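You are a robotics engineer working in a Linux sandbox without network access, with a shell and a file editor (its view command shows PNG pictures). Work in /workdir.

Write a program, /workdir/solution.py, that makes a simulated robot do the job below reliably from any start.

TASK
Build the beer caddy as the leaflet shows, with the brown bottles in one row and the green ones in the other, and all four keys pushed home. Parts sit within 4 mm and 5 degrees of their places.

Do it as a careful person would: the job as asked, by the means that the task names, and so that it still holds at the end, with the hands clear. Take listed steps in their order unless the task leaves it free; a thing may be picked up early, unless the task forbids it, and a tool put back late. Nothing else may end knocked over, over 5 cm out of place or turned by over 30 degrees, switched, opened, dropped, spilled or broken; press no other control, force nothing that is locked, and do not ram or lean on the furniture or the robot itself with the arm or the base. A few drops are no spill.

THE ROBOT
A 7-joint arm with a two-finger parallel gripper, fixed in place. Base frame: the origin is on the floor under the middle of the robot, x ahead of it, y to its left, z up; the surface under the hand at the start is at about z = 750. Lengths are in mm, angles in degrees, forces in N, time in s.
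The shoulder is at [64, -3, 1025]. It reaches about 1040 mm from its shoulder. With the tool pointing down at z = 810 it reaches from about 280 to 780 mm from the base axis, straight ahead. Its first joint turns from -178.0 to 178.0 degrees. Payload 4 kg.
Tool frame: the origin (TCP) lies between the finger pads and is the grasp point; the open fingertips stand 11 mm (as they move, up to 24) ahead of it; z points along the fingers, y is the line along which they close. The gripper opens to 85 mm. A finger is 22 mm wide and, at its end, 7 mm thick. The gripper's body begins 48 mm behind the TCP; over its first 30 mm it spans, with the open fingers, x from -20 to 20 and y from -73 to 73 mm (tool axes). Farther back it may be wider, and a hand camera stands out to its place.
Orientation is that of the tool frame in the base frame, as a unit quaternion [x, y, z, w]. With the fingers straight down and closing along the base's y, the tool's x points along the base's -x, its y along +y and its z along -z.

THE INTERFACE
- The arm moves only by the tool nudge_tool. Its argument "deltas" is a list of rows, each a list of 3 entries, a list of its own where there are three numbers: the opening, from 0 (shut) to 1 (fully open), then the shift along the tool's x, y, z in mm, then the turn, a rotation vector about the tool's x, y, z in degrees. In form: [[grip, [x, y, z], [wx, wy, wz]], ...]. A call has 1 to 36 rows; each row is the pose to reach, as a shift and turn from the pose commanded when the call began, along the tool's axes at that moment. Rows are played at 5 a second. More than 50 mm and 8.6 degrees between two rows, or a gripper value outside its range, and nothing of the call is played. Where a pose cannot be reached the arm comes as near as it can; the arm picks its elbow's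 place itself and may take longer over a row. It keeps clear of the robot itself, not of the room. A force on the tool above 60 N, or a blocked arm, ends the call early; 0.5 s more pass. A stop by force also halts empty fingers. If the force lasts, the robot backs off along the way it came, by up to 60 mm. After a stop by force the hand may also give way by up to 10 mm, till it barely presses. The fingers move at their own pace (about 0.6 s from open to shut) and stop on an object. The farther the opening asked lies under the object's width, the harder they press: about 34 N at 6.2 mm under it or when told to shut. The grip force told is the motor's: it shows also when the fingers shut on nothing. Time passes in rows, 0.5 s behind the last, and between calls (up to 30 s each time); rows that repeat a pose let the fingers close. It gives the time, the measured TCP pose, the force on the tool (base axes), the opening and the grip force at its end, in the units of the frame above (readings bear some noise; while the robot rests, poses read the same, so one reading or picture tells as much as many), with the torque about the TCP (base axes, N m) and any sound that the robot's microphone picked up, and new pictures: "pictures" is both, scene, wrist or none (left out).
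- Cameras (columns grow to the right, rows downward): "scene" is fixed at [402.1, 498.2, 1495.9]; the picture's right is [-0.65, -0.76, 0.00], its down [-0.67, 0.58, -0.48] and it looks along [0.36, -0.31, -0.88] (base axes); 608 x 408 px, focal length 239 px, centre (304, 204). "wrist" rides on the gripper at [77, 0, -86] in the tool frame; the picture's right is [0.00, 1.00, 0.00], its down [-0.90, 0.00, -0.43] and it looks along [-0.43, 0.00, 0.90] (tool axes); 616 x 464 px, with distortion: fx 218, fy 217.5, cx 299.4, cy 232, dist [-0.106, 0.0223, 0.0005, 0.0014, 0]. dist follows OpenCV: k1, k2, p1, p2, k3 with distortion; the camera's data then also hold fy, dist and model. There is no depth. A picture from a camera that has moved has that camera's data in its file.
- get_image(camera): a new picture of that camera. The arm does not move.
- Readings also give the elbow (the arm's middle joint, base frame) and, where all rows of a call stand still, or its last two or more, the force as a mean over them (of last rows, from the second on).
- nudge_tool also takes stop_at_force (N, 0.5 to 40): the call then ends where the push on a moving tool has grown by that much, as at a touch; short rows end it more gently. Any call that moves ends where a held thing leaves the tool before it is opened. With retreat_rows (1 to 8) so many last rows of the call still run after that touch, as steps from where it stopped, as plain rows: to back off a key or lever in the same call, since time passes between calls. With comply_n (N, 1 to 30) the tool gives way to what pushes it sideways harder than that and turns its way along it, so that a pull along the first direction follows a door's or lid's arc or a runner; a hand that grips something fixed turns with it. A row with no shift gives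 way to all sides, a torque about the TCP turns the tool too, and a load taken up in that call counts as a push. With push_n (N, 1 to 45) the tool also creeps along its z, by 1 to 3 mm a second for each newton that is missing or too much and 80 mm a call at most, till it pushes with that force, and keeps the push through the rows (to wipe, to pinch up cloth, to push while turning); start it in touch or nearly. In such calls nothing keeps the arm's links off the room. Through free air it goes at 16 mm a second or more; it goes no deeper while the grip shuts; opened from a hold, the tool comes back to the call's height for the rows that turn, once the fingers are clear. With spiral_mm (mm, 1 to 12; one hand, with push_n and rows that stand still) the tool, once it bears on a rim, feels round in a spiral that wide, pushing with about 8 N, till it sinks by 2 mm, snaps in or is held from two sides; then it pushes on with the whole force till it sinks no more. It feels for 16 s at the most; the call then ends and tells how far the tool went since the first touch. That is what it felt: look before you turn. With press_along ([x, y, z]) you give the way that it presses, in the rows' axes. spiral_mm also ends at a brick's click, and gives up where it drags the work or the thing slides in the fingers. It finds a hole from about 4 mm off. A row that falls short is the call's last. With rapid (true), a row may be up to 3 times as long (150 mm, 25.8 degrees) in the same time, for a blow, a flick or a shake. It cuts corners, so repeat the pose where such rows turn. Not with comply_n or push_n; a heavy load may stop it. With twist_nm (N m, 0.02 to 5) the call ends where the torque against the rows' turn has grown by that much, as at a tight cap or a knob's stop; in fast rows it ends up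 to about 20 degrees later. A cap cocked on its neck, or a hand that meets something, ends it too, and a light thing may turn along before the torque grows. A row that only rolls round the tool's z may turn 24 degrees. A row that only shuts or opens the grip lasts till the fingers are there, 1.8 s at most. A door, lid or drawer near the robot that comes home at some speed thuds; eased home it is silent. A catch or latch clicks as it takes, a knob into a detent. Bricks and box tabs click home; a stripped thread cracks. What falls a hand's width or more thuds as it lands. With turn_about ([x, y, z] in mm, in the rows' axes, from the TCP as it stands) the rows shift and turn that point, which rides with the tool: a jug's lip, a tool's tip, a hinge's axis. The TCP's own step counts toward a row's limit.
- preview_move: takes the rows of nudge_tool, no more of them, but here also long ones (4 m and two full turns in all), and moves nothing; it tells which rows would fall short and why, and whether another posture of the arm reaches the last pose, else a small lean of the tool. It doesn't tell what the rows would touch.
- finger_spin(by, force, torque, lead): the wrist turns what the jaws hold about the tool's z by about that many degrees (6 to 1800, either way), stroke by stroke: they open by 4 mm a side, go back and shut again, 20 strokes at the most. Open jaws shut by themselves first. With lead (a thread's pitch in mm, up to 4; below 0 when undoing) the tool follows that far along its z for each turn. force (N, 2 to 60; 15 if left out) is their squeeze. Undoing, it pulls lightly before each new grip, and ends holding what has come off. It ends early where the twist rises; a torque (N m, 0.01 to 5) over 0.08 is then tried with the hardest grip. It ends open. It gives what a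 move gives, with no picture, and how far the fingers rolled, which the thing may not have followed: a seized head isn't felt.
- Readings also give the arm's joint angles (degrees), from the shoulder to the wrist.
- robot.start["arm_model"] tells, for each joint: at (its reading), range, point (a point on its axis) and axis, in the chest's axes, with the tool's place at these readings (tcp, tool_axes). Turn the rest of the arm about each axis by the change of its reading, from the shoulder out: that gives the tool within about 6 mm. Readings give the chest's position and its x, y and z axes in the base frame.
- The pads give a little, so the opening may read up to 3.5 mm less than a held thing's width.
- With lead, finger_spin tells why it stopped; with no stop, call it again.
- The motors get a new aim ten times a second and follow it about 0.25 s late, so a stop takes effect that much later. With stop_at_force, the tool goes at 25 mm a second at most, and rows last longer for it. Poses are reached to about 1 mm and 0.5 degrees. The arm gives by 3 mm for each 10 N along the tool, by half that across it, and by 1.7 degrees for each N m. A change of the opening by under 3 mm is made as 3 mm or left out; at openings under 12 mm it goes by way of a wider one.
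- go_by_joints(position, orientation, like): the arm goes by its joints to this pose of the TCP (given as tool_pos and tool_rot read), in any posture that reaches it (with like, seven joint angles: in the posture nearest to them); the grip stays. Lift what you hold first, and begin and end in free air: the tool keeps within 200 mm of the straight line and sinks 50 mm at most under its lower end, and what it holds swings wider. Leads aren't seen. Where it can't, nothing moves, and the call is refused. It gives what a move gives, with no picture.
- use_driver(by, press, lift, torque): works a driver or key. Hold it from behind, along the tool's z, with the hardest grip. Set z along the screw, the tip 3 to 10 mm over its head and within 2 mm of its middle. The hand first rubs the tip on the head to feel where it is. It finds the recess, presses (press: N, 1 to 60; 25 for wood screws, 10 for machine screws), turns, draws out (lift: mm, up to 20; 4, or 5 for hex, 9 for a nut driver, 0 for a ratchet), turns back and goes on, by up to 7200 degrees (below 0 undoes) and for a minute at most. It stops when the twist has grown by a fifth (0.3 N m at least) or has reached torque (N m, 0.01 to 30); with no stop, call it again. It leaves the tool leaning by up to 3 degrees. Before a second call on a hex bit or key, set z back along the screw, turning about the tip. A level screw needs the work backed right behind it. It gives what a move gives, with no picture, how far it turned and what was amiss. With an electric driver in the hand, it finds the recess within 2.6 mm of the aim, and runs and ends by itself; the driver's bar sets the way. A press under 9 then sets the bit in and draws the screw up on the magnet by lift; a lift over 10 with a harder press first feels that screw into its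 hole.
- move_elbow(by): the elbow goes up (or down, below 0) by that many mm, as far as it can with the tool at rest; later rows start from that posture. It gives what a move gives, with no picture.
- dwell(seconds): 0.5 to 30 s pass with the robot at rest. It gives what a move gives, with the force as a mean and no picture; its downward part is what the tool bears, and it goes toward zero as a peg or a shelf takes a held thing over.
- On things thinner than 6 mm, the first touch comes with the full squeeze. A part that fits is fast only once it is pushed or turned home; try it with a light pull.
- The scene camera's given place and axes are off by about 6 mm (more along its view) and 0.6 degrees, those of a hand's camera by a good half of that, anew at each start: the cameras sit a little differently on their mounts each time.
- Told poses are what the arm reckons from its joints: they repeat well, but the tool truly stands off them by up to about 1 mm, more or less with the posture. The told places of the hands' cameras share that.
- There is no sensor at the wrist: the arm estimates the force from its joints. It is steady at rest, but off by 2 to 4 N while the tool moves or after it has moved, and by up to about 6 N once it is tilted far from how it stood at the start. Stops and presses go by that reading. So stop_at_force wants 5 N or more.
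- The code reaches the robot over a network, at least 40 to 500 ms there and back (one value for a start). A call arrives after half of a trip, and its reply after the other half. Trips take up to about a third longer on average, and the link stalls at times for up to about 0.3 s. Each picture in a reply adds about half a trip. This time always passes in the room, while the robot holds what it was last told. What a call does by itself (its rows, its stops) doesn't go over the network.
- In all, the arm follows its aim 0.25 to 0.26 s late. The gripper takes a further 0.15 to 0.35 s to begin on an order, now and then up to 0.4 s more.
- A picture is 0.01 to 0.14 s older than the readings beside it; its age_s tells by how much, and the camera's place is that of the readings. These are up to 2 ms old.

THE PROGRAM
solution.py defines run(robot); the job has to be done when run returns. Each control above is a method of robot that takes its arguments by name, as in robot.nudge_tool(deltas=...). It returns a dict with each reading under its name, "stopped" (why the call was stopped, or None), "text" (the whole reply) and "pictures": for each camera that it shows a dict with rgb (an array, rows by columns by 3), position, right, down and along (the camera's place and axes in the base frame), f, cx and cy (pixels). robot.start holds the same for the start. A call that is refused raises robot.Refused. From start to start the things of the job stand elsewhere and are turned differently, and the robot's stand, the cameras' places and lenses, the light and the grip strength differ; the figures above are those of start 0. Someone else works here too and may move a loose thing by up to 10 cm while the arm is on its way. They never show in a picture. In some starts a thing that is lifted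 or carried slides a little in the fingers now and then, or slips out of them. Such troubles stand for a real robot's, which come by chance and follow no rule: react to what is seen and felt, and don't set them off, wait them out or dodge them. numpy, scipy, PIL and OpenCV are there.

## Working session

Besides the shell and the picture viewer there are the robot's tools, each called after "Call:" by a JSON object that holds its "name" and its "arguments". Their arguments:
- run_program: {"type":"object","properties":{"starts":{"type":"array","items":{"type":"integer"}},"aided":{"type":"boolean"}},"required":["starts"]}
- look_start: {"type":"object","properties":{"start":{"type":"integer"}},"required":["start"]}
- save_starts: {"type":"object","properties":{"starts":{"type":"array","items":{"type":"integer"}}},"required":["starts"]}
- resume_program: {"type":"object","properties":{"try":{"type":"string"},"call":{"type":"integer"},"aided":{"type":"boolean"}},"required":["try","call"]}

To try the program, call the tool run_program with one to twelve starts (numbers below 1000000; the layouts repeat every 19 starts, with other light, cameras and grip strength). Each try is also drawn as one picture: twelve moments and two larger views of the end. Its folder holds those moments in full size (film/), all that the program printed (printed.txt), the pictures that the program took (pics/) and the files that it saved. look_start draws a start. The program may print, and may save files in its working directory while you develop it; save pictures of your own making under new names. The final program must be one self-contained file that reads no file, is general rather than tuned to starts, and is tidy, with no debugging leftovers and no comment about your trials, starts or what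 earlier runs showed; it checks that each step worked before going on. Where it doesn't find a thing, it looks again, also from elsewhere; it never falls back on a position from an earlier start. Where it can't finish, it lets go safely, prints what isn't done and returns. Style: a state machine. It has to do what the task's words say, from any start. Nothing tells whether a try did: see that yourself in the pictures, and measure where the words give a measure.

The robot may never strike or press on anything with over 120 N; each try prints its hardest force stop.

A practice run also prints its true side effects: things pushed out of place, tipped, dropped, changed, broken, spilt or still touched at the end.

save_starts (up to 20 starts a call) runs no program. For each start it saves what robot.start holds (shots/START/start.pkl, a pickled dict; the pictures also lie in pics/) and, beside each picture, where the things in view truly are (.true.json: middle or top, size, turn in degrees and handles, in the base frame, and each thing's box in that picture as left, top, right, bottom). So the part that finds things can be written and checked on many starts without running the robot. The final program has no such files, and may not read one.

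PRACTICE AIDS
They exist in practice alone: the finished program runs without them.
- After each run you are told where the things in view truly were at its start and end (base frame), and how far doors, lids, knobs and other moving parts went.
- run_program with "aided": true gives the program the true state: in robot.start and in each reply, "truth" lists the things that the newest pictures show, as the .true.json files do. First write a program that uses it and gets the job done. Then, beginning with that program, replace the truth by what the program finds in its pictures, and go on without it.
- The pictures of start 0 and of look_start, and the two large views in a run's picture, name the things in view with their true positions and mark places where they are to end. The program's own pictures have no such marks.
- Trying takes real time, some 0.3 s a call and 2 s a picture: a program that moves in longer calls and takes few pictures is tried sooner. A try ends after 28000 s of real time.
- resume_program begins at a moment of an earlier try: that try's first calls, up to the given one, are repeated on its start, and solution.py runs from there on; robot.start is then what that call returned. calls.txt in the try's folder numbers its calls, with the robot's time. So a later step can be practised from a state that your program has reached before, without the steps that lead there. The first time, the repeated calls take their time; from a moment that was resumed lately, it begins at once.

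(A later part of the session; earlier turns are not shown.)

```bash
cd /workdir && cat src/b_parts.py
```

```text
# ---------------------------------------------------------------- the parts
# Each part stands on its origin, with x along its length and z up.

def frame(xs, ys, zs, hole_xs, hole_ys):
    """A flat box with an upright hole."""
    return [box((xs[0], hole_xs[0]), ys, zs), box((hole_xs[1], xs[1]), ys, zs),
            box(hole_xs, (ys[0], hole_ys[0]), zs), box(hole_xs, (hole_ys[1], ys[1]), zs)]


def tapered(x0, x1, ys, zs, bevel):
    return np.vstack([box([x0], ys, zs), box([x1], (ys[0] + bevel, ys[1] - bevel), (zs[0] + bevel, zs[1] - bevel))])


FLOOR = Shape(
    mirrored([box((-96, 96), (3.5, 62), (14, 26)), box((-96, 96), (44, 60), (0, 14))], 1)
    + [box((-96, 96), (-3.5, 3.5), (14, 21))]
    + mirrored(frame((96, 133), (-30, 30), (14, 26), (108, 123), (-5.5, 5.5))
               + [tapered(133, 136, (-30, 30), (14, 26), 2)], 0))

END = Shape(
    [box((-30.5, 30.5), (-6, 6), (0, 13.5)), box((-30.5, 30.5), (-6, 6), (26.5, 75))]
    + mirrored([box((30.5, 86), (-6, 6), (0, 75)),
                plate([(72.5, 75), (86, 75), (86, 115), (74.5, 115), (72.5, 113)], 12),
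                plate([(0, 75), (62.5, 75), (62.5, 113), (60.5, 115), (0, 115)], 12),
                plate([(11.5, 115), (56, 115), (27, 260), (19, 268), (11.5, 268)], 12)], 0)
    + [box((-11.5, 11.5), (-6, 6), (115, 237.6)), box((-11.5, 11.5), (-6, 6), (254.6, 268))])
SIDE = Shape([box((-122, 122), (-4.5, 4.5), (40, 80)), box((-95.5, 95.5), (-4.5, 4.5), (0, 40))]
             + mirrored([box((108.5, 122), (-4.5, 4.5), (0, 40))], 0))
LONG = Shape([np.vstack([box((-95, 95), (-3, 3), (3, 35)), box((-93, 93), (-1.5, 1.5), [0])]),
              plate([(-28.5, 35), (28.5, 35), (28.5, 63), (26.5, 65), (-26.5, 65), (-28.5, 63)], 6)]
             + mirrored([plate([(35.5, 35), (95, 35), (95, 65), (37.5, 65), (35.5, 63)], 6)], 0))
SHORT = Shape([box((-62, 62), (-3, 3), (30, 60))]
              + mirrored([plate([(3.5, 30), (62, 30), (62, 2), (60, 0), (5.5, 0), (3.5, 2)], 6)], 0))
HANDLE = Shape([box((-108, 108), (-11, 11), (0, 16))]
               + mirrored([box((108, 123), (5.5, 11), (0, 16)), box((108, 123), (-11, -5.5), (0, 16)),
                           box((123, 133), (-11, 11), (0, 16)), tapered(133, 136, (-11, 11), (0, 16), 2)], 0))
KEY = Shape([np.vstack([box((-7, 7), (-5, 5), (2.5, 22)), box((-5, 5), (-3, 3), [0])]),
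             box((-7, 7), (-11, 11), (22, 44))], 2.0)
BOTTLE = Round([(27.6, 0, 27.6, 105), (27.6, 105, 13, 150), (13, 150, 13, 186), (14, 186, 14, 191)],
               [(27.6, 0), (14, 191)])

RACK_PITCH = 44.0
RACK = Shape([box((-158, 158), (-196, 66), (-BOARD, 0))]
             + [box((x - reach, x + reach), (RACK_PITCH * row + side * (half + 0.5), RACK_PITCH * row + side * (half + 8.5)),
                    (0, 22))
                for x, row, half, reach in ((-80, 1, 3, 45), (80, 1, 3, 45), (0, 0, 3, 65), (0, -1, 4.5, 65),
                                            (0, -2, 4.5, 65), (0, -3, 6, 65), (0, -4, 6, 65)) for side in (1, -1)])
SOCKETS = np.array([(x, -54.0, 0.0) for x in (-120, -40, 40, 120)])
SOCKET_TOP = 24.0
TRAY = Shape([box((-158, 158), (-80, 190), (-BOARD, 0))]
             + [box((x - 11.5, x + 11.5), (y - 14, y + 14), (0, SOCKET_TOP)) for x, y, _ in SOCKETS]
             + mirrored([box((65, 75), (-19, 19), (0, 12))] + mirrored([box((65, 75), (11.5, 19), (12, 26))], 1), 0))
LEAFLET_SLOPE = 0.65
LEAFLET = Shape([box((-213, 213), (-3, 200), (0, 6)),
                 np.vstack([box((-213, 213), (-3, 170), [0]), box((-213, 213), (158, 170), [252])])])
PEDESTAL = Shape([box((-150, 150), (-110, 110), (0, 1100))])


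# ---------------------------------------------------------------- the hand (tool frame)

def fingertip(opening):
    """How far the fingertips stand ahead of the TCP."""
    return -32.8 + np.sqrt(57.5 ** 2 - (opening / 2 - 5.5) ** 2)


def link(a, b, radius, half_width):
    """A bar between two points in y and z."""
    ends = np.vstack([circle(radius, 0, 6)[:, :2] + end for end in (a, b)])
    return np.array([(x, y, z) for x in (-half_width, half_width) for y, z in ends[ConvexHull(ends).vertices]])


WRIST = Shape([box((-20, 20), (-22, 22), (-78, -49)), np.vstack([box((-20, 20), (-38, 38), (-78, -64)), circle(38, -104, 8)]),
               np.vstack([circle(39, -104, 8), circle(39, -230, 8)]),
               np.vstack([circle(41, -230, 8), circle(60, -290, 8), circle(60, -365, 8)]),
               box((-53, -30), (-16, 16), (-118, -84)), box((35, 80), (-45, 45), (-170, -135)),
               box((35, 98), (-13, 13), (-135, -105)), box((65, 98), (-13, 13), (-105, -83))], 4.0)


@functools.lru_cache(maxsize=None)
def fingers(opening):
    half, tip = opening / 2, fingertip(opening)
    swing = np.radians(33.2) - np.arcsin((half - 5.5) / 57.5)
    knuckle = 30.6 + 31.7 * np.cos(swing), -83.5 + 31.7 * np.sin(swing)
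    inner, outer = (half + 7.5, tip - 44.5), (half + 25.5, tip - 51)
    return Shape(mirrored([box((-11, 11), (half, half + 7.5), (tip - 38, tip)),
                           np.vstack([box((-8, 8), (half + 7, half + 12), [tip - 6]),
                                      box((-8, 8), (half + 7, half + 14), [tip - 38])]),
                           link(inner, outer, 7, 13), link((13.2, -77.5), inner, 6, 18.5),
                           link(knuckle, outer, 7, 13.5), link((30.6, -83.5), knuckle, 7, 13.5)], 1), 2.0)


@functools.lru_cache(maxsize=None)
def hand_points(opening):
    return np.vstack([fingers(opening).surface, WRIST.surface])
```

```bash
cd /workdir && cat src/c_view.py src/d_kinds.py
```

```text
# ---------------------------------------------------------------- pictures

class Camera:
    """What all pictures of a camera share: the correction of its told pose, and its white balance."""

    def __init__(self):
        self.mount, self.gains = np.eye(4), np.ones(3, np.float32)


class View:
    """One picture with its place, and with the hand's pose and opening at that time."""

    def __init__(self, picture, camera, tool, opening):
        self.rgb = np.asarray(picture["rgb"])[..., :3].astype(np.float32)
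        u, _, vt = np.linalg.svd(np.array([picture["right"], picture["down"], picture["along"]], float).T)
        self.told = shift(*picture["position"])
        self.told[:3, :3] = u @ vt
        self.camera, self.tool, self.opening = camera, tool, int(round(opening))
        self.focal = np.array([picture["f"], picture.get("fy", picture["f"])], float)
        self.middle = np.array([picture["cx"], picture["cy"]], float)
        self.lens = np.array(picture.get("dist", np.zeros(5)), float)

    @property
    def pose(self):
        return self.told @ self.camera.mount

    @property
    def eye(self):
        return self.pose[:3, 3]

    def pixels(self, points, pose=None):
        local = carry(inv(self.pose if pose is None else pose), points)
        depth = np.maximum(local[..., 2], 1e-3)
        x, y = local[..., 0] / depth, local[..., 1] / depth
        r2 = np.minimum(x * x + y * y, 9.0)
        k1, k2, p1, p2, k3 = self.lens
        radial = 1 + r2 * (k1 + r2 * (k2 + r2 * k3))
        bent = np.stack([x * radial + 2 * p1 * x * y + p2 * (r2 + 2 * x * x),
                         y * radial + p1 * (r2 + 2 * y * y) + 2 * p2 * x * y], -1)
        return np.clip(bent * self.focal + self.middle, -1e4, 1e4)

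    def rays(self, pixels):
        matrix = np.array([[self.focal[0], 0, self.middle[0]], [0, self.focal[1], self.middle[1]], [0, 0, 1]])
        ideal = cv2.undistortPointsIter(np.asarray(pixels, float).reshape(-1, 1, 2), matrix, self.lens, None, None,
                                        (cv2.TERM_CRITERIA_COUNT, 20, 0))[:, 0]
        rays = np.c_[ideal, np.ones(len(ideal))] @ self.pose[:3, :3].T
        return rays / norm(rays)[:, None]

    def on_level(self, pixels, z):
        rays = self.rays(pixels)
        return self.eye + rays * ((z - self.eye[2]) / np.minimum(rays[:, 2], -1e-3))[:, None]

    def frames(self, pixels, border=3):
        height, width = self.rgb.shape[:2]
        return ((pixels >= border) & (pixels <= (width - 1 - border, height - 1 - border))).all(-1)

    def around(self, solids):
        """A mask that is 0 on some convex solids, and 1 elsewhere."""
        mask = np.ones(self.rgb.shape[:2], np.uint8)
        for solid in solids:
            points = np.linspace(solid[:, None], solid, 7).reshape(-1, 3)
            points = points[(points - self.eye) @ self.pose[:3, 2] > 0.2 * norm(points - self.eye)]
            if len(points):
                cv2.fillConvexPoly(mask, cv2.convexHull(np.round(self.pixels(points)).astype(np.int32)), 0)
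        return cv2.erode(mask, np.ones((4, 4)), borderValue=0).astype(np.float32)

    def unmasked(self):
        return self.around([carry(self.tool, solid) for solid in fingers(self.opening).solids + WRIST.solids[:2]])

    def ignoring(self, bodies):
        """This view with the bodies masked, as the hand is."""
        view = copy.copy(self)
        view.colours = self.colours
        view.unmasked = self.unmasked * self.around([carry(T, solid) for shape, T in bodies for solid in shape.solids])
        return view

    def colours(self):
        """For each material, how much each pixel looks like it."""
        red, green, blue = np.log(cv2.GaussianBlur(self.rgb, (3, 3), 0.5) * self.camera.gains + 6).transpose(2, 0, 1)
        warm, cool, light = red - green, blue - green, red - np.log(120.0)
        plain = ramp(warm, -0.16, -0.07) * ramp(warm, 0.47, 0.35)
        found = {
            "table": ramp(warm, -0.06, -0.14) * ramp(cool, -0.48, -0.38),
            "paint": ramp(warm, -0.1, -0.25) * ramp(cool, -0.48, -0.38),
            "wood": plain * ramp(light, -0.1, 0.25) * ramp(cool, -0.15, -0.32) * ramp(cool, -1.05, -0.85),
            "bright": plain * ramp(light, -0.05, 0.3) * ramp(cool, -1.05, -0.85),
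            "white": ramp(np.abs(warm), 0.16, 0.09) * ramp(cool, -0.26, -0.16) * ramp(light, -0.5, -0.15),
            "board": ramp(warm, 0.0, 0.07) * ramp(warm, 0.32, 0.22) * ramp(light, 0.3, 0.0) * ramp(cool, -0.42, -0.32),
            "walnut": ramp(warm, 0.14, 0.24) * ramp(warm, 0.55, 0.42) * ramp(light, 0.45, 0.2) * ramp(cool, -0.55, -0.42),
            "orange": ramp(warm + 0.5 * cool, 0.08, 0.22)
            * np.maximum(ramp(light + 0.6 * warm, 0.3, 0.65), ramp(warm, 0.45, 0.65)),
            "gold": ramp(cool, -0.65, -0.9) * ramp(warm, -0.02, 0.08) * ramp(warm, 0.55, 0.43),
            "brown": ramp(warm, 0.0, 0.4) * ramp(light + 0.6 * warm, 0.65, 0.3),
            "green": ramp(warm, -0.12, -0.28) * ramp(cool, -0.3, -0.48)}
        found["amber"] = np.maximum(found["brown"], found["gold"])
        found["pale ale"] = np.maximum(found["green"], 0.4 * found["white"])
        found["shank"] = np.maximum.reduce([found["bright"] * ramp(cool, -0.05, -0.2), 0.5 * found["orange"],
                                            0.8 * ramp(warm + cool, -0.15, -0.28) * plain])
        return {name: image.astype(np.float32) for name, image in found.items()}

    def sees(self, points, things=()):
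        """Which points are in the picture, and neither behind the hand nor behind one of the things."""
        pixels = self.pixels(points)
        seen = self.frames(pixels) & (sample(self.unmasked, pixels) > 0.9)
        for shape, T in things:
            back = inv(T)
            which = np.flatnonzero(seen)
            eye, local = carry(back, self.eye), carry(back, points[which])
            ray = local - eye
            nearest = np.clip(ray @ (shape.centre - eye) / np.sum(ray * ray, 1), 0, 1)
            near = norm(eye + ray * nearest[:, None] - shape.centre) < shape.radius + 3
            if near.any():
                seen[which[near][shape.hides(eye, local[near])]] = False
        return seen


def sample(image, pixels):
    """The image at an array of pixels."""
    count = pixels.size // 2
    table = np.zeros((-(-count // 256) * 256 + 256, 2), np.float32)
    table[:count] = pixels.reshape(-1, 2)
    values = cv2.remap(image, table.reshape(-1, 256, 2), None, cv2.INTER_LINEAR, borderMode=cv2.BORDER_REPLICATE)
    return values.reshape(len(table), -1)[:count].reshape(pixels.shape[:-1] + image.shape[2:])


def balance(views):
    """Sets the camera's white balance by the table's green."""
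    spots = box(np.arange(280, 900, 15), np.arange(-600, 600, 15), [TABLE])
    seen = np.vstack([sample(view.rgb, view.pixels(spots[view.sees(spots)])) for view in views]) + 6
    tints = np.log(seen / seen[:, 1:2])
    green = (tints[:, 0] < -0.08) & (tints[:, 2] > -0.5) & (tints[:, 2] < 0.15)
    if green.mean() > 0.1:
        views[0].camera.gains = np.exp((-0.24, 0, -0.18) - np.median(tints[green], 0)).astype(np.float32)


def evidence(views, colour, points, doubt=0.05):
    """How much the points look like a material, as a mean over the views that show them."""
    total, weight = 0.0, doubt
    for view in views:
        pixels, ray = view.pixels(points), view.eye - points
        steep = np.maximum(ray[..., 2] ** 2 / np.sum(ray * ray, -1), 0.3)
        shown = sample(view.unmasked, pixels) * steep
        total, weight = total + shown * sample(view.colours[colour], pixels), weight + shown
    return total / weight


def find_edges(view, points, ways, reach):
    """For model edge points: the nearby picture edge, the direction across it, and its contrast."""
    at = view.pixels(points)
    along = view.pixels(points + 0.5 * ways) - at
    along /= np.maximum(norm(along), 1e-9)[:, None]
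    across = along[:, ::-1] * (1, -1)
    steps = np.arange(-reach - 2.0, reach + 2.01, 0.5)
    line = at[:, None] + steps[None, :, None] * across[:, None]
    profile = sum(sample(view.rgb, line + k * along[:, None]) for k in (-1.0, 0.0, 1.0)) / 3
    slope = norm(ndimage.gaussian_filter1d(profile, 1.3, axis=1, order=1, mode="nearest")) * 2
    inner = slope[:, 1:-1]
    peaks = (inner >= slope[:, :-2]) & (inner > slope[:, 2:]) & (np.abs(steps[1:-1]) <= reach)
    merit = np.sqrt(inner) * peaks * np.exp(-(steps[1:-1] / reach) ** 2)
    best = merit.argmax(1) + 1
    rows = np.arange(len(at))
    before, top, after = slope[rows, best - 1], slope[rows, best], slope[rows, best + 1]
    offset = steps[best] + 0.25 * np.clip((after - before) / np.maximum(2 * top - before - after, 1e-6), -1, 1)
    return at + offset[:, None] * across, across, top * (merit.max(1) > 0)


class Fit:
    """The outcome of fitting: values, their spread, and the share of the model's edges that the pictures bear out."""

    def __init__(self, values, spread, share, count):
        self.values, self.spread, self.share, self.count = values, spread, share, count


def fit_edges(views, layout, leeway, reaches=(6, 4, 3, 2, 2), others=(), mount=None, start=None):
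    """Finds the values for which the things of layout(values, view) lie best on the pictures' edges.

    leeway is how far each value is expected to be from 0; mount(values) may give the camera's correction.
    """
    leeway = np.asarray(leeway, float)
    values = np.zeros(len(leeway)) if start is None else np.array(start, float)
    spread, share, count = leeway, 0.0, 0
    for reach in reaches:
        if mount:
            views[0].camera.mount = mount(values)
        matches = []
        for view in views:
            things = layout(values, view)
            for index, (shape, T) in enumerate(things):
                points, ways = shape.edges(carry(inv(T), view.eye))
                seen = view.sees(carry(T, points), list(things) + list(others))
                if seen.any():
                    found = find_edges(view, carry(T, points[seen]), ways[seen] @ T[:3, :3].T, reach)
                    matches.append((view, index, points[seen], *found))
        if not matches:
            break

        def misses(trial):
            placed = {view: layout(trial, view) for view in views}
            correction = mount(trial) if mount else None
            return np.concatenate([
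                np.sum((view.pixels(carry(placed[view][index][1], points),
                                    None if correction is None else view.told @ correction) - target) * across, 1)
                for view, index, points, target, across, _ in matches])

        contrast = np.concatenate([m[-1] for m in matches])
        trust = np.clip((contrast - 3.0) / 15.0, 0, 1)
        base = misses(values)
        slopes = np.array([(misses(values + 0.01 * e) - base) / 0.01 for e in np.eye(len(values))]).T
        step = np.zeros(len(values))
        for scale in np.geomspace(reach / 1.5, max(0.4, reach / 5), 5):
            weight = trust / (1 + ((base + slopes @ step) / scale) ** 2) ** 2
            normal = (slopes.T * weight) @ slopes + np.diag(1 / leeway ** 2)
            step = -np.linalg.solve(normal, slopes.T @ (weight * base) + values / leeway ** 2)
        values = values + step
        agree = (np.abs(base + slopes @ step) < 0.8) & (contrast > 5.0)
        spread, share, count = np.sqrt(np.diag(np.linalg.inv(normal))), agree.mean(), int(agree.sum())
    if mount:
        views[0].camera.mount = mount(values)
    return Fit(values, spread, share, count)


# ---------------------------------------------------------------- kinds of parts, and the world

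class Kind:
    """A sort of part: its shape, points (colour, points) by which it is known, and the turns that leave it the same."""

    def __init__(self, name, shape, marks, spins=(0, 180)):
        self.name, self.shape, self.marks = name, shape, marks
        self.symmetries = [turn(z=spin) for spin in spins]
        self.grasps = []


def bottle_kind(name, glass, cap):
    body = np.vstack([circle(r, z, 6) for r, z in ((23, 8), (23, 55), (23, 100), (14, 130), (9, 160), (9, 178))])
    return Kind(name, BOTTLE, [(glass, body), (cap, circle(10, 190, 8))], range(0, 360, 15))


floor_kind = Kind("floor", FLOOR, [("wood", np.vstack([box((-90, -30, 30, 90), (-56, -20, 20, 56), [25]),
                                                       box((-130, 130), (-24, 24), [25])]))])
end_kind = Kind("end", END, [("bright", np.vstack([box((-78, -45, 45, 78), [0], (40, 68)), box((-45, 45), [0], [130]),
                                                   box((-28, 0, 28), [0], (170, 215)), box((-18, 18), [0], [258])]))])
side_kind = Kind("side", SIDE, [("paint", box((-116, -88, 88, 116), [0], (46, 60, 76)))])
long_kind = Kind("long divider", LONG, [("bright", box((-90, -65, -45, -20, 20, 45, 65, 90), [0], (40, 61)))])
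short_kind = Kind("short divider", SHORT, [("bright", box((-57, -35, -12, 12, 35, 57), [0], (36, 56)))])
handle_kind = Kind("handle", HANDLE, [("walnut", box((-130, -95, -55, -20, 20, 55, 95, 130), (-7, 7), [13]))])
key_kind = Kind("key", KEY, [("orange", box((-4, 4), (-7, 7), (26, 40)))])
brown_kind = bottle_kind("brown bottle", "amber", "gold")
green_kind = bottle_kind("green bottle", "pale ale", "white")
BOTTLES = (brown_kind, green_kind)

RACK_SLOTS = ([(short_kind, shift(x, RACK_PITCH)) for x in (-80, 80)]
              + [(kind, shift(y=-RACK_PITCH * row))
                 for row, kind in enumerate((long_kind, side_kind, side_kind, end_kind, end_kind))])
HANDLE_REST = shift(z=12)


class Grasp:
    """The tool's pose in a part's frame, given by the middle of the fingertips."""

    def __init__(self, tip, heading, pitch, width, cost, gap=8.0):
        self.hold = hand_pose(tip, heading, pitch) @ shift(z=-fingertip(width))
        self.width, self.cost = width, cost
        self.opening = int(min(width + 2 * gap, 85))


def edge_grasps(top, width, xs, depths, pitches):
    return [Grasp((x, 0, top - depth), 0, pitch, width, abs(x) / 30 + abs(pitch) / 15 + (max(depths) - depth) / 10)
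            for x in xs for depth in depths for pitch in pitches]


def key_grasps():
    """Grasps of the head across either side: in its middle, or keeping off the plane of one face and of the shoulder."""
    grasps = []
    for heading, width, half in ((0, 22, 7), (90, 14, 11)):
        for lean in (0, 15, 25, 32, 40, 50, 60, 70, 80, 90):
            sin, cos = np.sin(np.radians(lean)), np.cos(np.radians(lean))
            tips = [((2.5 - half + 11 * cos, 24.5 + 11 * sin), 0.6)] + [((-7 * sin, 33 - 7 * cos), 0.0)] * (lean < 45)
            for (out, z), cost in tips:
                tip = carry(turn(z=heading), (out, 0, z))
                grasps += [Grasp(tip, heading + 180, lean, width, cost, 6), Grasp(tip, heading, -lean, width, cost + 0.2, 6)]
    return grasps


PITCHES = (0, 12, -12, 24, -24, 36, -36)
floor_kind.grasps = [Grasp((x + 12 * np.sin(np.radians(pitch)), 0, 10), 0, pitch, 60, abs(pitch) / 15)
                     for x in (-117, 117) for pitch in PITCHES]
end_kind.grasps = [Grasp((20 * np.sin(np.radians(pitch)), 0, 246 - 20 * np.cos(np.radians(pitch))), 0, pitch, 12,
                         abs(pitch) / 15) for pitch in PITCHES]
side_kind.grasps = edge_grasps(80, 9, (0, 25, -25), [28], PITCHES)
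long_kind.grasps = edge_grasps(65, 6, (0, 15, -15), [24], PITCHES)
short_kind.grasps = edge_grasps(60, 6, (-22, 22, -30, 30, -38, 38), (13, 20), (0, 20, -20, 28, -28, 36, -36))
handle_kind.grasps = [Grasp((-113 - 11 * np.cos(np.radians(pitch)) + abs(pitch) / 10, 0, -1), 0, pitch, 22,
                            abs(pitch - 25) / 12) for pitch in (0, 12, 20, 28, 36, 45)]
key_kind.grasps = key_grasps()
brown_kind.grasps = green_kind.grasps = (
    [Grasp((14 * np.sin(np.radians(pitch)), 0, 176 - 14 * np.cos(np.radians(pitch))), 0, pitch, 28, abs(pitch) / 15, 12)
     for pitch in PITCHES]
    + [Grasp((-12 * np.sin(np.radians(lean)), 0, 78 - 12 * np.cos(np.radians(lean))), 0, -lean, 55, 3, 12)
       for lean in (70, 80, 90, 105, 120)])


class Thing:
    """A part and where it is; once built in, `seat` is its pose on the caddy's floor."""

    def __init__(self, kind, pose):
        self.kind, self.shape, self.pose, self.seat = kind, kind.shape, pose, None

    @property
    def middle(self):
        return carry(self.pose, self.shape.centre)


class World:
    def __init__(self):
        self.rack = self.tray = self.leaflet = self.floor = self.chart = self.table = None
        self.things = []

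    def fixtures(self):
        found = [(RACK, self.rack), (TRAY, self.tray), (LEAFLET, self.leaflet), (PEDESTAL, np.eye(4))]
        return [(shape, T) for shape, T in found if T is not None]

    def bodies(self, without=()):
        return self.fixtures() + [(t.shape, t.pose) for t in self.things if t not in without]

    def loose(self, kind=None):
        return [t for t in self.things if t.seat is None and kind in (None, t.kind)]

    def built(self, kind=None):
        return [t for t in self.things if t.seat is not None and kind in (None, t.kind)]

    def set_caddy(self, pose):
        for thing in self.built():
            thing.pose = pose @ thing.seat

    def ground(self, point):
        """The height of the table or board under a point."""
        for shape, T in ((RACK, self.rack), (TRAY, self.tray)):
            if T is not None:
                local = carry(inv(T), point)[:2]
                if np.all((local > shape.low[:2]) & (local < shape.high[:2])):
                    return TABLE + BOARD
        return TABLE
```

```bash
cd /workdir && cat src/e_find.py src/f_arm.py
```

```text
# ---------------------------------------------------------------- finding things

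class Chart:
    """Level maps of the table's surroundings, as a set of views shows them."""

    def __init__(self, views, low=(190, -750), high=(1050, 750), cell=3.0):
        self.views, self.low, self.cell = views, np.array(low, float), cell
        self.grid = np.stack(np.meshgrid(np.arange(low[0], high[0], cell), np.arange(low[1], high[1], cell)), -1)
        self.maps = {}

    def level(self, colour, z):
        if (colour, z) not in self.maps:
            points = np.dstack([self.grid, np.full(self.grid.shape[:2], z)])
            self.maps[colour, z] = evidence(self.views, colour, points, 0.04 * len(self.views)).astype(np.float32)
        return self.maps[colour, z]

    def match(self, pattern, yaw=0.0):
        """The pattern's score at each cell. A pattern lists (colour, height, weight, points in x and y)."""
        score = 0.0
        for colour, z, weight, points in pattern:
            cells = np.round(points[:, :2] @ turn(z=yaw)[:2, :2].T / self.cell).astype(int)
            half = np.abs(cells).max()
            kernel = np.zeros((2 * half + 1, 2 * half + 1), np.float32)
            np.add.at(kernel, (cells[:, 1] + half, cells[:, 0] + half), weight / len(cells))
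            score = score + cv2.filter2D(self.level(colour, z), -1, kernel, borderType=cv2.BORDER_CONSTANT)
        return score

    def peaks(self, pattern, yaws=(0.0,), count=1, apart=40.0):
        """The best places of a pattern: (score, x, y, yaw)."""
        scores = np.array([self.match(pattern, yaw) for yaw in yaws])
        best, found = scores.max(0), []
        for _ in range(count):
            row, column = np.unravel_index(best.argmax(), best.shape)
            found.append((best[row, column], *self.grid[row, column], yaws[scores[:, row, column].argmax()]))
            best[norm(self.grid - self.grid[row, column]) < apart] = -9
        return found


def outline_pattern(colour, placed, z, base, rim=12.0):
    """The cut through some shapes at a height has the colour, and a rim round it hasn't."""
    points = box(np.arange(-200, 201, 3), np.arange(-200, 201, 3), [z])
    distance = np.min([shape.distance(carry(inv(T), points)) for shape, T in placed], 0)
    return [(colour, base + z, 1.0, points[distance < 0.1]),
            (colour, base + z, -1.0, points[(distance > 3) & (distance < 3 + rim)])]


def carry_all(poses, points):
    return points @ poses[:, :3, :3].transpose(0, 2, 1) + poses[:, None, :3, 3]


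def face_spots(centre, size, count):
    """Points spread over a box's faces, each with its share of the face as a vector along the face's normal."""
    steps = (np.arange(count) + 0.5) / count - 0.5
    spots = np.vstack([np.roll(box((-0.5, 0.5), steps, steps), axis, 1) for axis in range(3)])
    areas = np.repeat(np.diag(np.prod(size) / np.array(size)) / count ** 2, 2 * count ** 2, 0)
    return centre + spots * size, areas


KEY_HEAD = np.array([0.0, 0.0, 33.0])
KEY_FACES = [("orange", 1.0, *face_spots(KEY_HEAD, (14, 22, 22), 4)),
             ("shank", 0.5, *face_spots((0, 0, 10), (13, 9, 18), 2))]


def key_likeness(views, poses):
    """The area of a key's outline that has its colours, less the area that hasn't, in units of its head."""
    total, weight = 0.0, 0.1
    for view in views:
        sight = view.eye - carry(poses[0], KEY_HEAD)
        local = sight / norm(sight) @ poses[:, :3, :3]
        shown = sample(view.unmasked, view.pixels(carry(poses[0], KEY_FACES[0][2]))).mean() ** 2
        for colour, worth, points, areas in KEY_FACES if shown > 0.1 else ():
            pixels = view.pixels(carry_all(poses, points))
            agreement = (2 * sample(view.colours[colour], pixels) - 1) * sample(view.unmasked, pixels)
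            total = total + shown * worth * np.sum(agreement * np.abs(local @ areas.T), 1) / 1100
        weight += shown
    return total / weight + np.zeros(len(poses))


def likeness(views, kind, poses):
    """For each pose of a part, how well its marks show their colours (0 to 1)."""
    poses = np.asarray(poses).reshape(-1, 4, 4)
    if kind is key_kind:
        return key_likeness(views, poses)
    total = 0.0
    for colour, points in kind.marks:
        total = total + evidence(views, colour, carry_all(poses, points)).mean(1) * len(points)
    return total / sum(len(points) for _, points in kind.marks)


def poses_from(values):
    poses = np.tile(np.eye(4), (len(values), 1, 1))
    poses[:, :3, :3], poses[:, :3, 3] = Rotation.from_rotvec(values[:, 3:], degrees=True).as_matrix(), values[:, :3]
    return poses


def settle(views, kind, pose, leeway, tries=150):
    """Varies a pose along and about the base axes till the part's colours agree best."""
    pivot = shift(*carry(pose, KEY_HEAD if kind is key_kind else kind.shape.centre))
    chance = np.random.default_rng(0)
    mean, spread = np.zeros(6), np.array(leeway, float)
    for _ in range(5):
        values = mean + spread * chance.standard_normal((tries, 6))
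        best = values[np.argsort(-likeness(views, kind, pivot @ poses_from(values) @ inv(pivot) @ pose))[:tries // 12]]
        mean, spread = best.mean(0), np.minimum(1.2 * best.std(0), spread)
    pose = pivot @ screw(mean) @ inv(pivot) @ pose
    return likeness(views, kind, pose)[0], pose


def fit_pose(views, placed, pose, leeway, others=(), reaches=(5, 3, 2, 2)):
    """Fits a rigid group of shapes by its edges, shifting and turning it along and about the base axes."""
    pivot = shift(*carry(pose @ placed[0][1], placed[0][0].centre))
    free = np.flatnonzero(leeway)

    def moved(values):
        full = np.zeros(6)
        full[free] = values
        return pivot @ screw(full) @ inv(pivot) @ pose

    fit = fit_edges(views, lambda values, _: [(shape, moved(values) @ T) for shape, T in placed],
                    np.array(leeway, float)[free], reaches, others)
    fit.pose = moved(fit.values)
    return fit


def level_leeway(mm, degrees):
    return mm, mm, 0, 0, 0, degrees


def alone(shape):
    return [(shape, np.eye(4))]


def find_floor(chart, others=()):
    score, x, y, yaw = chart.peaks(outline_pattern("wood", alone(FLOOR), 25, TABLE), np.arange(0, 180, 4))[0]
    fit = fit_pose(chart.views, alone(FLOOR), flat(x, y, TABLE, yaw), level_leeway(5, 4), others, (7, 5, 3, 2))
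    return fit.pose if score > 0.45 and fit.share > 0.3 else None


def find_rack(chart):
    panels = [(kind.shape, T) for kind, T in RACK_SLOTS]
    pale = [(kind.shape, T) for kind, T in RACK_SLOTS if kind is not side_kind]
    base = TABLE + BOARD
    pattern = outline_pattern("bright", pale[:3], 50, base, 20) + outline_pattern("bright", pale[3:], 200, base, 30)
    pattern.append(("table", base, -1.0, box((-150, -135, 135, 150), np.arange(-190, 20, 10), [0])))
    pattern.append(("table", base, 1.0, box((-175, 175), np.arange(-190, 60, 10), [0])))
    score, x, y, yaw = chart.peaks(pattern, np.arange(-45, 46, 3))[0]
    fit = fit_pose(chart.views, panels + alone(RACK), flat(x, y, base, yaw), level_leeway(5, 3), (), (6, 4, 3, 2))
    return fit.pose if score > 1.0 and fit.share > 0.35 else None


def find_tray(chart):
    base = TABLE + BOARD
    xs, ys = np.arange(-150, 151, 10), np.arange(-70, 181, 10)
    pattern = outline_pattern("wood", alone(Shape(TRAY.solids[1:5])), 23, base) + [
        ("table", base, -1.0, np.vstack([box(xs, (-72, 182), [0]), box((-150, 150), ys, [0])])),
        ("table", base, 1.0, np.vstack([box(xs, (-90, 200), [0]), box((-168, 168), ys, [0])]))]
    score, x, y, yaw = chart.peaks(pattern, np.arange(-45, 46, 3))[0]
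    fit = fit_pose(chart.views, alone(TRAY), flat(x, y, base, yaw), level_leeway(4, 3), (), (4, 3, 2, 2))
    return fit.pose if score > 0.6 else None


def find_leaflet(chart):
    def band(z, xs):
        return box(xs, [LEAFLET_SLOPE * z], [0])

    wide = np.arange(-200, 201, 10)
    pattern = [("white", TABLE + 12, 1.0, band(12, wide)), ("white", TABLE, -1.0, box(wide, (-8, -16), [0])),
               ("white", TABLE + 220, 0.5, band(220, wide)), ("white", TABLE + 120, 1.0, band(120, (-202, -190, 190, 202))),
               ("white", TABLE + 120, -1.0, band(120, (-230, -220, 220, 230)))]
    score, x, y, yaw = chart.peaks(pattern, np.arange(-140, -39, 2))[0]
    return flat(x, y, TABLE, yaw) if score > 1.0 else None


def find_table(chart):
    """A map of the cells that are well within the table's top."""
    green = cv2.morphologyEx((chart.level("table", TABLE) > 0.6).astype(np.uint8), cv2.MORPH_OPEN, np.ones((7, 7)))
    table = np.zeros_like(green)
    cv2.fillConvexPoly(table, cv2.convexHull(cv2.findNonZero(green)), 1)
    return cv2.erode(table, np.ones((7, 7)), borderValue=0) > 0


def lying(kind, centre, yaw, roll=0.0):
    """A bottle or key on its side, with its head or neck along yaw."""
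    return shift(*centre) @ turn(z=yaw) @ turn(y=90) @ turn(z=roll) @ shift(*-kind.shape.centre)


def refit_bottle(views, kind, pose, others=()):
    if tilt_of(pose) < 45:
        return fit_pose(views, alone(BOTTLE), pose, (4, 4, 0, 0, 0, 0), others, (4, 3, 2, 2))
    return fit_pose(views, alone(BOTTLE), pose, (5, 5, 4, 4, 4, 4), others, (6, 4, 3, 2))


def find_bottles(chart, world, kind, count):
    """Poses of up to `count` loose bottles of a kind, standing or lying."""
    (glass, _), (cap, _) = kind.marks
    views, starts = chart.views, []
    standing = [(cap, TABLE + 195, 1.0, circle(7, 0)), (cap, TABLE + 195, -0.7, circle(24, 0)),
                (glass, TABLE + 150, 0.7, circle(6, 0)), (glass, TABLE + 70, 0.7, circle(15, 0))]
    for _, x, y, _ in chart.peaks(standing, count=count + 3):
        starts.append(settle(views, kind, shift(x, y, world.ground((x, y, 0))), (4, 4, 0, 0, 0, 0), tries=60)[1])
    on_its_side = outline_pattern(glass, [(BOTTLE, lying(kind, (0, 0, 0), 0))], 0, TABLE + 30)
    for _, x, y, yaw in chart.peaks(on_its_side, np.arange(0, 360, 10), 3, 70):
        starts.append(settle(views, kind, lying(kind, (x, y, world.ground((x, y, 0)) + 27.6), yaw), (3, 3, 3, 3, 3, 3))[1])
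    offers = []
    for start in starts:
        fit = refit_bottle(views, kind, start)
        offers.append((likeness(views, kind, fit.pose)[0] * min(fit.share, fit.count / 250), fit.pose))
    found, axis = [], box([0], [0], np.arange(20, 181, 10))
    taken = [(t.shape, t.pose) for t in world.built()] + world.fixtures()
    for score, pose in sorted(offers, key=lambda offer: -offer[0]):
        free = all(shape.distance(carry(inv(T) @ pose, axis)).min() > 4 for shape, T in taken + found)
        if score > 0.2 and free and len(found) < count:
            found.append((BOTTLE, pose))
    return [pose for _, pose in found]


def fit_key(views, world, head):
    """Tries the ways a key can rest near a point, and returns the best score and pose."""
    ground, offers = world.ground(head), []
    others = [(shape, T) for shape, T in world.bodies() if shape is not KEY]
    rests = [(np.eye(4), ground + 33, 180), (turn(y=90), ground + 7, 360), (turn(x=90), ground + 11, 360),
             (turn(x=180), ground + 11, 180)]
    if ground > TABLE and norm(carry(world.tray, SOCKETS)[:, :2] - head[:2]).min() < 12:
        rests[0] = np.eye(4), ground + SOCKET_TOP + 11, 180

    def offer(start, search, leeway, handicap):
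        fit = fit_pose(views, alone(KEY), settle(views, key_kind, start, search)[1], leeway, others, (2, 1.5))
        sunk = max(0.0, TABLE - 1 - carry(fit.pose, KEY.corners)[:, 2].min())
        handicap += 0.03 * sunk + 0.15 * (fit.pose[2, 2] < -0.7)
        offers.append((0.7 * likeness(views, key_kind, fit.pose)[0] + 0.5 * fit.share - handicap, fit.pose))

    around, lump = box(np.arange(-14, 15, 2), np.arange(-14, 15, 2), [0]), box((-6, 6), (-6, 6), (-6, 6))
    for rest, z, period in rests:
        spots = around + (head[0], head[1], z)
        x, y, _ = spots[(evidence(views, "orange", spots[:, None] + lump).mean(1) - 0.004 * norm(around)).argmax()]
        tried = [flat(x + dx, y + dy, z, yaw) @ rest @ shift(*-KEY_HEAD)
                 for yaw in range(0, period, 15) for dx in (-2, 0, 2) for dy in (-2, 0, 2)]
        offer(tried[likeness(views, key_kind, tried).argmax()], level_leeway(1.5, 8), level_leeway(1.5, 6), 0.0)
    for _, start in sorted(offers, key=lambda offer: -offer[0])[:3]:
        offer(start, (2, 2, 4, 15, 15, 15), (1.5, 1.5, 1.5, 6, 6, 6), 0.07)
    return max(offers, key=lambda offer: offer[0])


def find_keys(chart, world, count):
    """Poses of up to `count` loose keys."""
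    offers = []
    for z in TABLE + np.arange(8, 45, 9):
        pattern = [("orange", z, 1.0, circle(4, 0, 6)), ("orange", z, -1.0, circle(21, 0, 16))]
        offers += [(score, np.array([x, y, z])) for score, x, y, _ in chart.peaks(pattern, count=8, apart=18)]
    found, tried = [], [carry(t.pose, KEY_HEAD) for t in world.built(key_kind)]
    for score, head in sorted(offers, key=lambda offer: -offer[0]):
        if score > 0.55 and all(norm((head - other) * (1, 1, 0.4)) > 17 for other in tried) and len(found) <= count:
            fit, pose = fit_key(chart.views, world, head)
            if all(norm(carry(pose, KEY_HEAD) - other) > 12 for other in tried):
                found.append((score + fit, pose))
            tried += [head, carry(pose, KEY_HEAD)]
    return [pose for _, pose in sorted(found, key=lambda offer: -offer[0])[:count]]


# ---------------------------------------------------------------- the arm

SHOULDER = np.array([60.0, 0.0, 1025.0])
UPPER_ARM, FOREARM, HAND_LENGTH = 420.8, 314.3, 309.5
ROLL_LIMIT = 168.0
FULL_OPENING = 85.0


def posture(T):
    """For the elbow-up arm at a tool pose: room to its limits (about degrees), the last joint's angle, the elbow."""
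    wrist = T[:3, 3] - HAND_LENGTH * T[:3, 2] - SHOULDER
    span = norm(wrist)
    if not 255 < span < 722 or norm(wrist[:2]) < 150:
        return -1.0, 0.0, SHOULDER
    bend = np.arccos((span ** 2 - UPPER_ARM ** 2 - FOREARM ** 2) / (2 * UPPER_ARM * FOREARM))
    lean = np.arccos(wrist[2] / span) - np.arcsin(FOREARM * np.sin(bend) / span)
    swing = turn(z=bearing(wrist))
    R = (swing @ turn(y=np.degrees(lean + bend)))[:3, :3].T @ T[:3, :3] * (-1, -1, 1)
    twist, nod, roll = np.degrees([-np.arctan2(R[1, 2], R[0, 2]), np.arccos(np.clip(R[2, 2], -1, 1)),
                                   -np.arctan2(R[2, 1], -R[2, 0])])
    room = min((span - 255) / 2, (722 - span) / 2, 140 - abs(twist), nod - 10, 114 - nod)
    return room, roll, SHOULDER + carry(swing, UPPER_ARM * np.array([np.sin(lean), 0, np.cos(lean)]))


def reach_room(poses, roll=None):
    """The least room to the arm's limits along some poses. Given the last joint's angle now, the first pose is the
    present one, and the way is only asked not to lead farther beyond a limit than that is."""
    least, allowance = 99.0, None
    for T in poses:
        room, angle, _ = posture(T)
        start = roll is not None and allowance is None
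        roll = angle if roll is None else roll + wrap(angle - roll)
        rooms = np.array([room, ROLL_LIMIT - abs(roll)])
        if allowance is None:
            allowance = np.maximum(0.0, 6.0 - rooms) * start
        least = min(least, np.min(rooms + allowance))
        if least < 0:
            break
    return least


def blend(A, B, fractions, winding=0):
    """Poses between A and B. The turn about the upright takes `winding` extra rounds."""
    change = Rotation.from_matrix(B[:3, :3] @ A[:3, :3].T).as_quat()
    roll = wrap(2 * np.degrees(np.arctan2(change[2], change[3]))) + 360 * winding
    rest = unscrew(inv(turn(z=roll) @ A) @ B)[3:]
    poses = []
    for f in fractions:
        T = turn(z=roll * f) @ A @ turn(*rest * f)
        T[:3, 3] = A[:3, 3] + f * (B[:3, 3] - A[:3, 3])
        poses.append(T)
    return poses


def leg(A, B, step=40.0, winding=0, degrees=8.0):
    """Evenly spaced poses from A (left out) to B, no farther apart than a row may be."""
    probe = blend(A, B, (0.0, 0.01), winding)
    angle = 100 * norm(unscrew(inv(probe[0]) @ probe[1])[3:])
    count = max(1, int(np.ceil(max(norm(B[:3, 3] - A[:3, 3]) / step, angle / degrees) - 1e-6)))
    return blend(A, B, np.arange(1, count + 1) / count, winding)


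def chain(poses, step):
    return poses[:1] + [T for A, B in zip(poses, poses[1:]) for T in leg(A, B, step)]


class Arm:
    """Moves the tool to poses in the base frame, and keeps the newest readings.

    Rows count from the commanded pose, which the robot doesn't tell; `aim` is a running estimate of it.
    """

    def __init__(self, robot):
        self.robot, self.camera = robot, Camera()
        self.opening = FULL_OPENING
        self.read(robot.start)
        self.forget_aim()

    def read(self, reply):
        self.reply = reply
        self.pose = shift(*reply["tool_pos"])
        self.pose[:3, :3] = Rotation.from_quat(reply["tool_rot"]).as_matrix()
        self.force = np.array(reply["ft_force"], float)
        self.width = float(reply["gripper_width"])
        self.roll = float(reply["joint angles"][-1])

    def forget_aim(self):
        self.aim, self.doubt = self.pose.copy(), np.array([3.0, 0.4]) ** 2

    def learn_aim(self):
        """Draws the estimate toward the measured pose; for a tool that touches nothing."""
        gain = self.doubt / (self.doubt + np.array([0.4, 0.08]) ** 2)
        self.aim = self.aim @ screw(np.repeat(gain, 3) * unscrew(inv(self.aim) @ self.pose))
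        self.doubt = (1 - gain) * self.doubt + np.array([0.15, 0.02]) ** 2

    def play(self, poses, opening=None, free=False, **options):
        """Plays the poses as rows. Returns False if the arm was stopped or fell short."""
        if opening is not None:
            self.opening = float(np.clip(opening, 0, FULL_OPENING))
        for first in range(0, len(poses), 36):
            batch = poses[first:first + 36]
            rows = [unscrew(inv(self.aim) @ T) for T in batch]
            self.read(self.robot.nudge_tool(
                deltas=[[self.opening / FULL_OPENING, row[:3].tolist(), row[3:].tolist()] for row in rows],
                pictures="none", **options))
            self.fell_short = "out of reach" in self.reply["text"]
            if self.reply["stopped"] or self.fell_short:
                self.forget_aim()
                return False
            self.doubt[0] += self.doubt[1] * np.radians(norm(rows[-1][:3])) ** 2
            self.aim = batch[-1].copy()
        if free:
            self.learn_aim()
        return True

    def move(self, *goals, step=40.0, **options):
        return self.play(chain([self.aim, *goals], step)[1:] + [goals[-1]], **options)

    def grip(self, opening):
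        self.play([self.aim], opening)
        self.doubt[0] += 1.0

    def view(self):
        return View(self.robot.get_image(camera="wrist")["pictures"]["wrist"], self.camera, self.pose.copy(), self.width)
```

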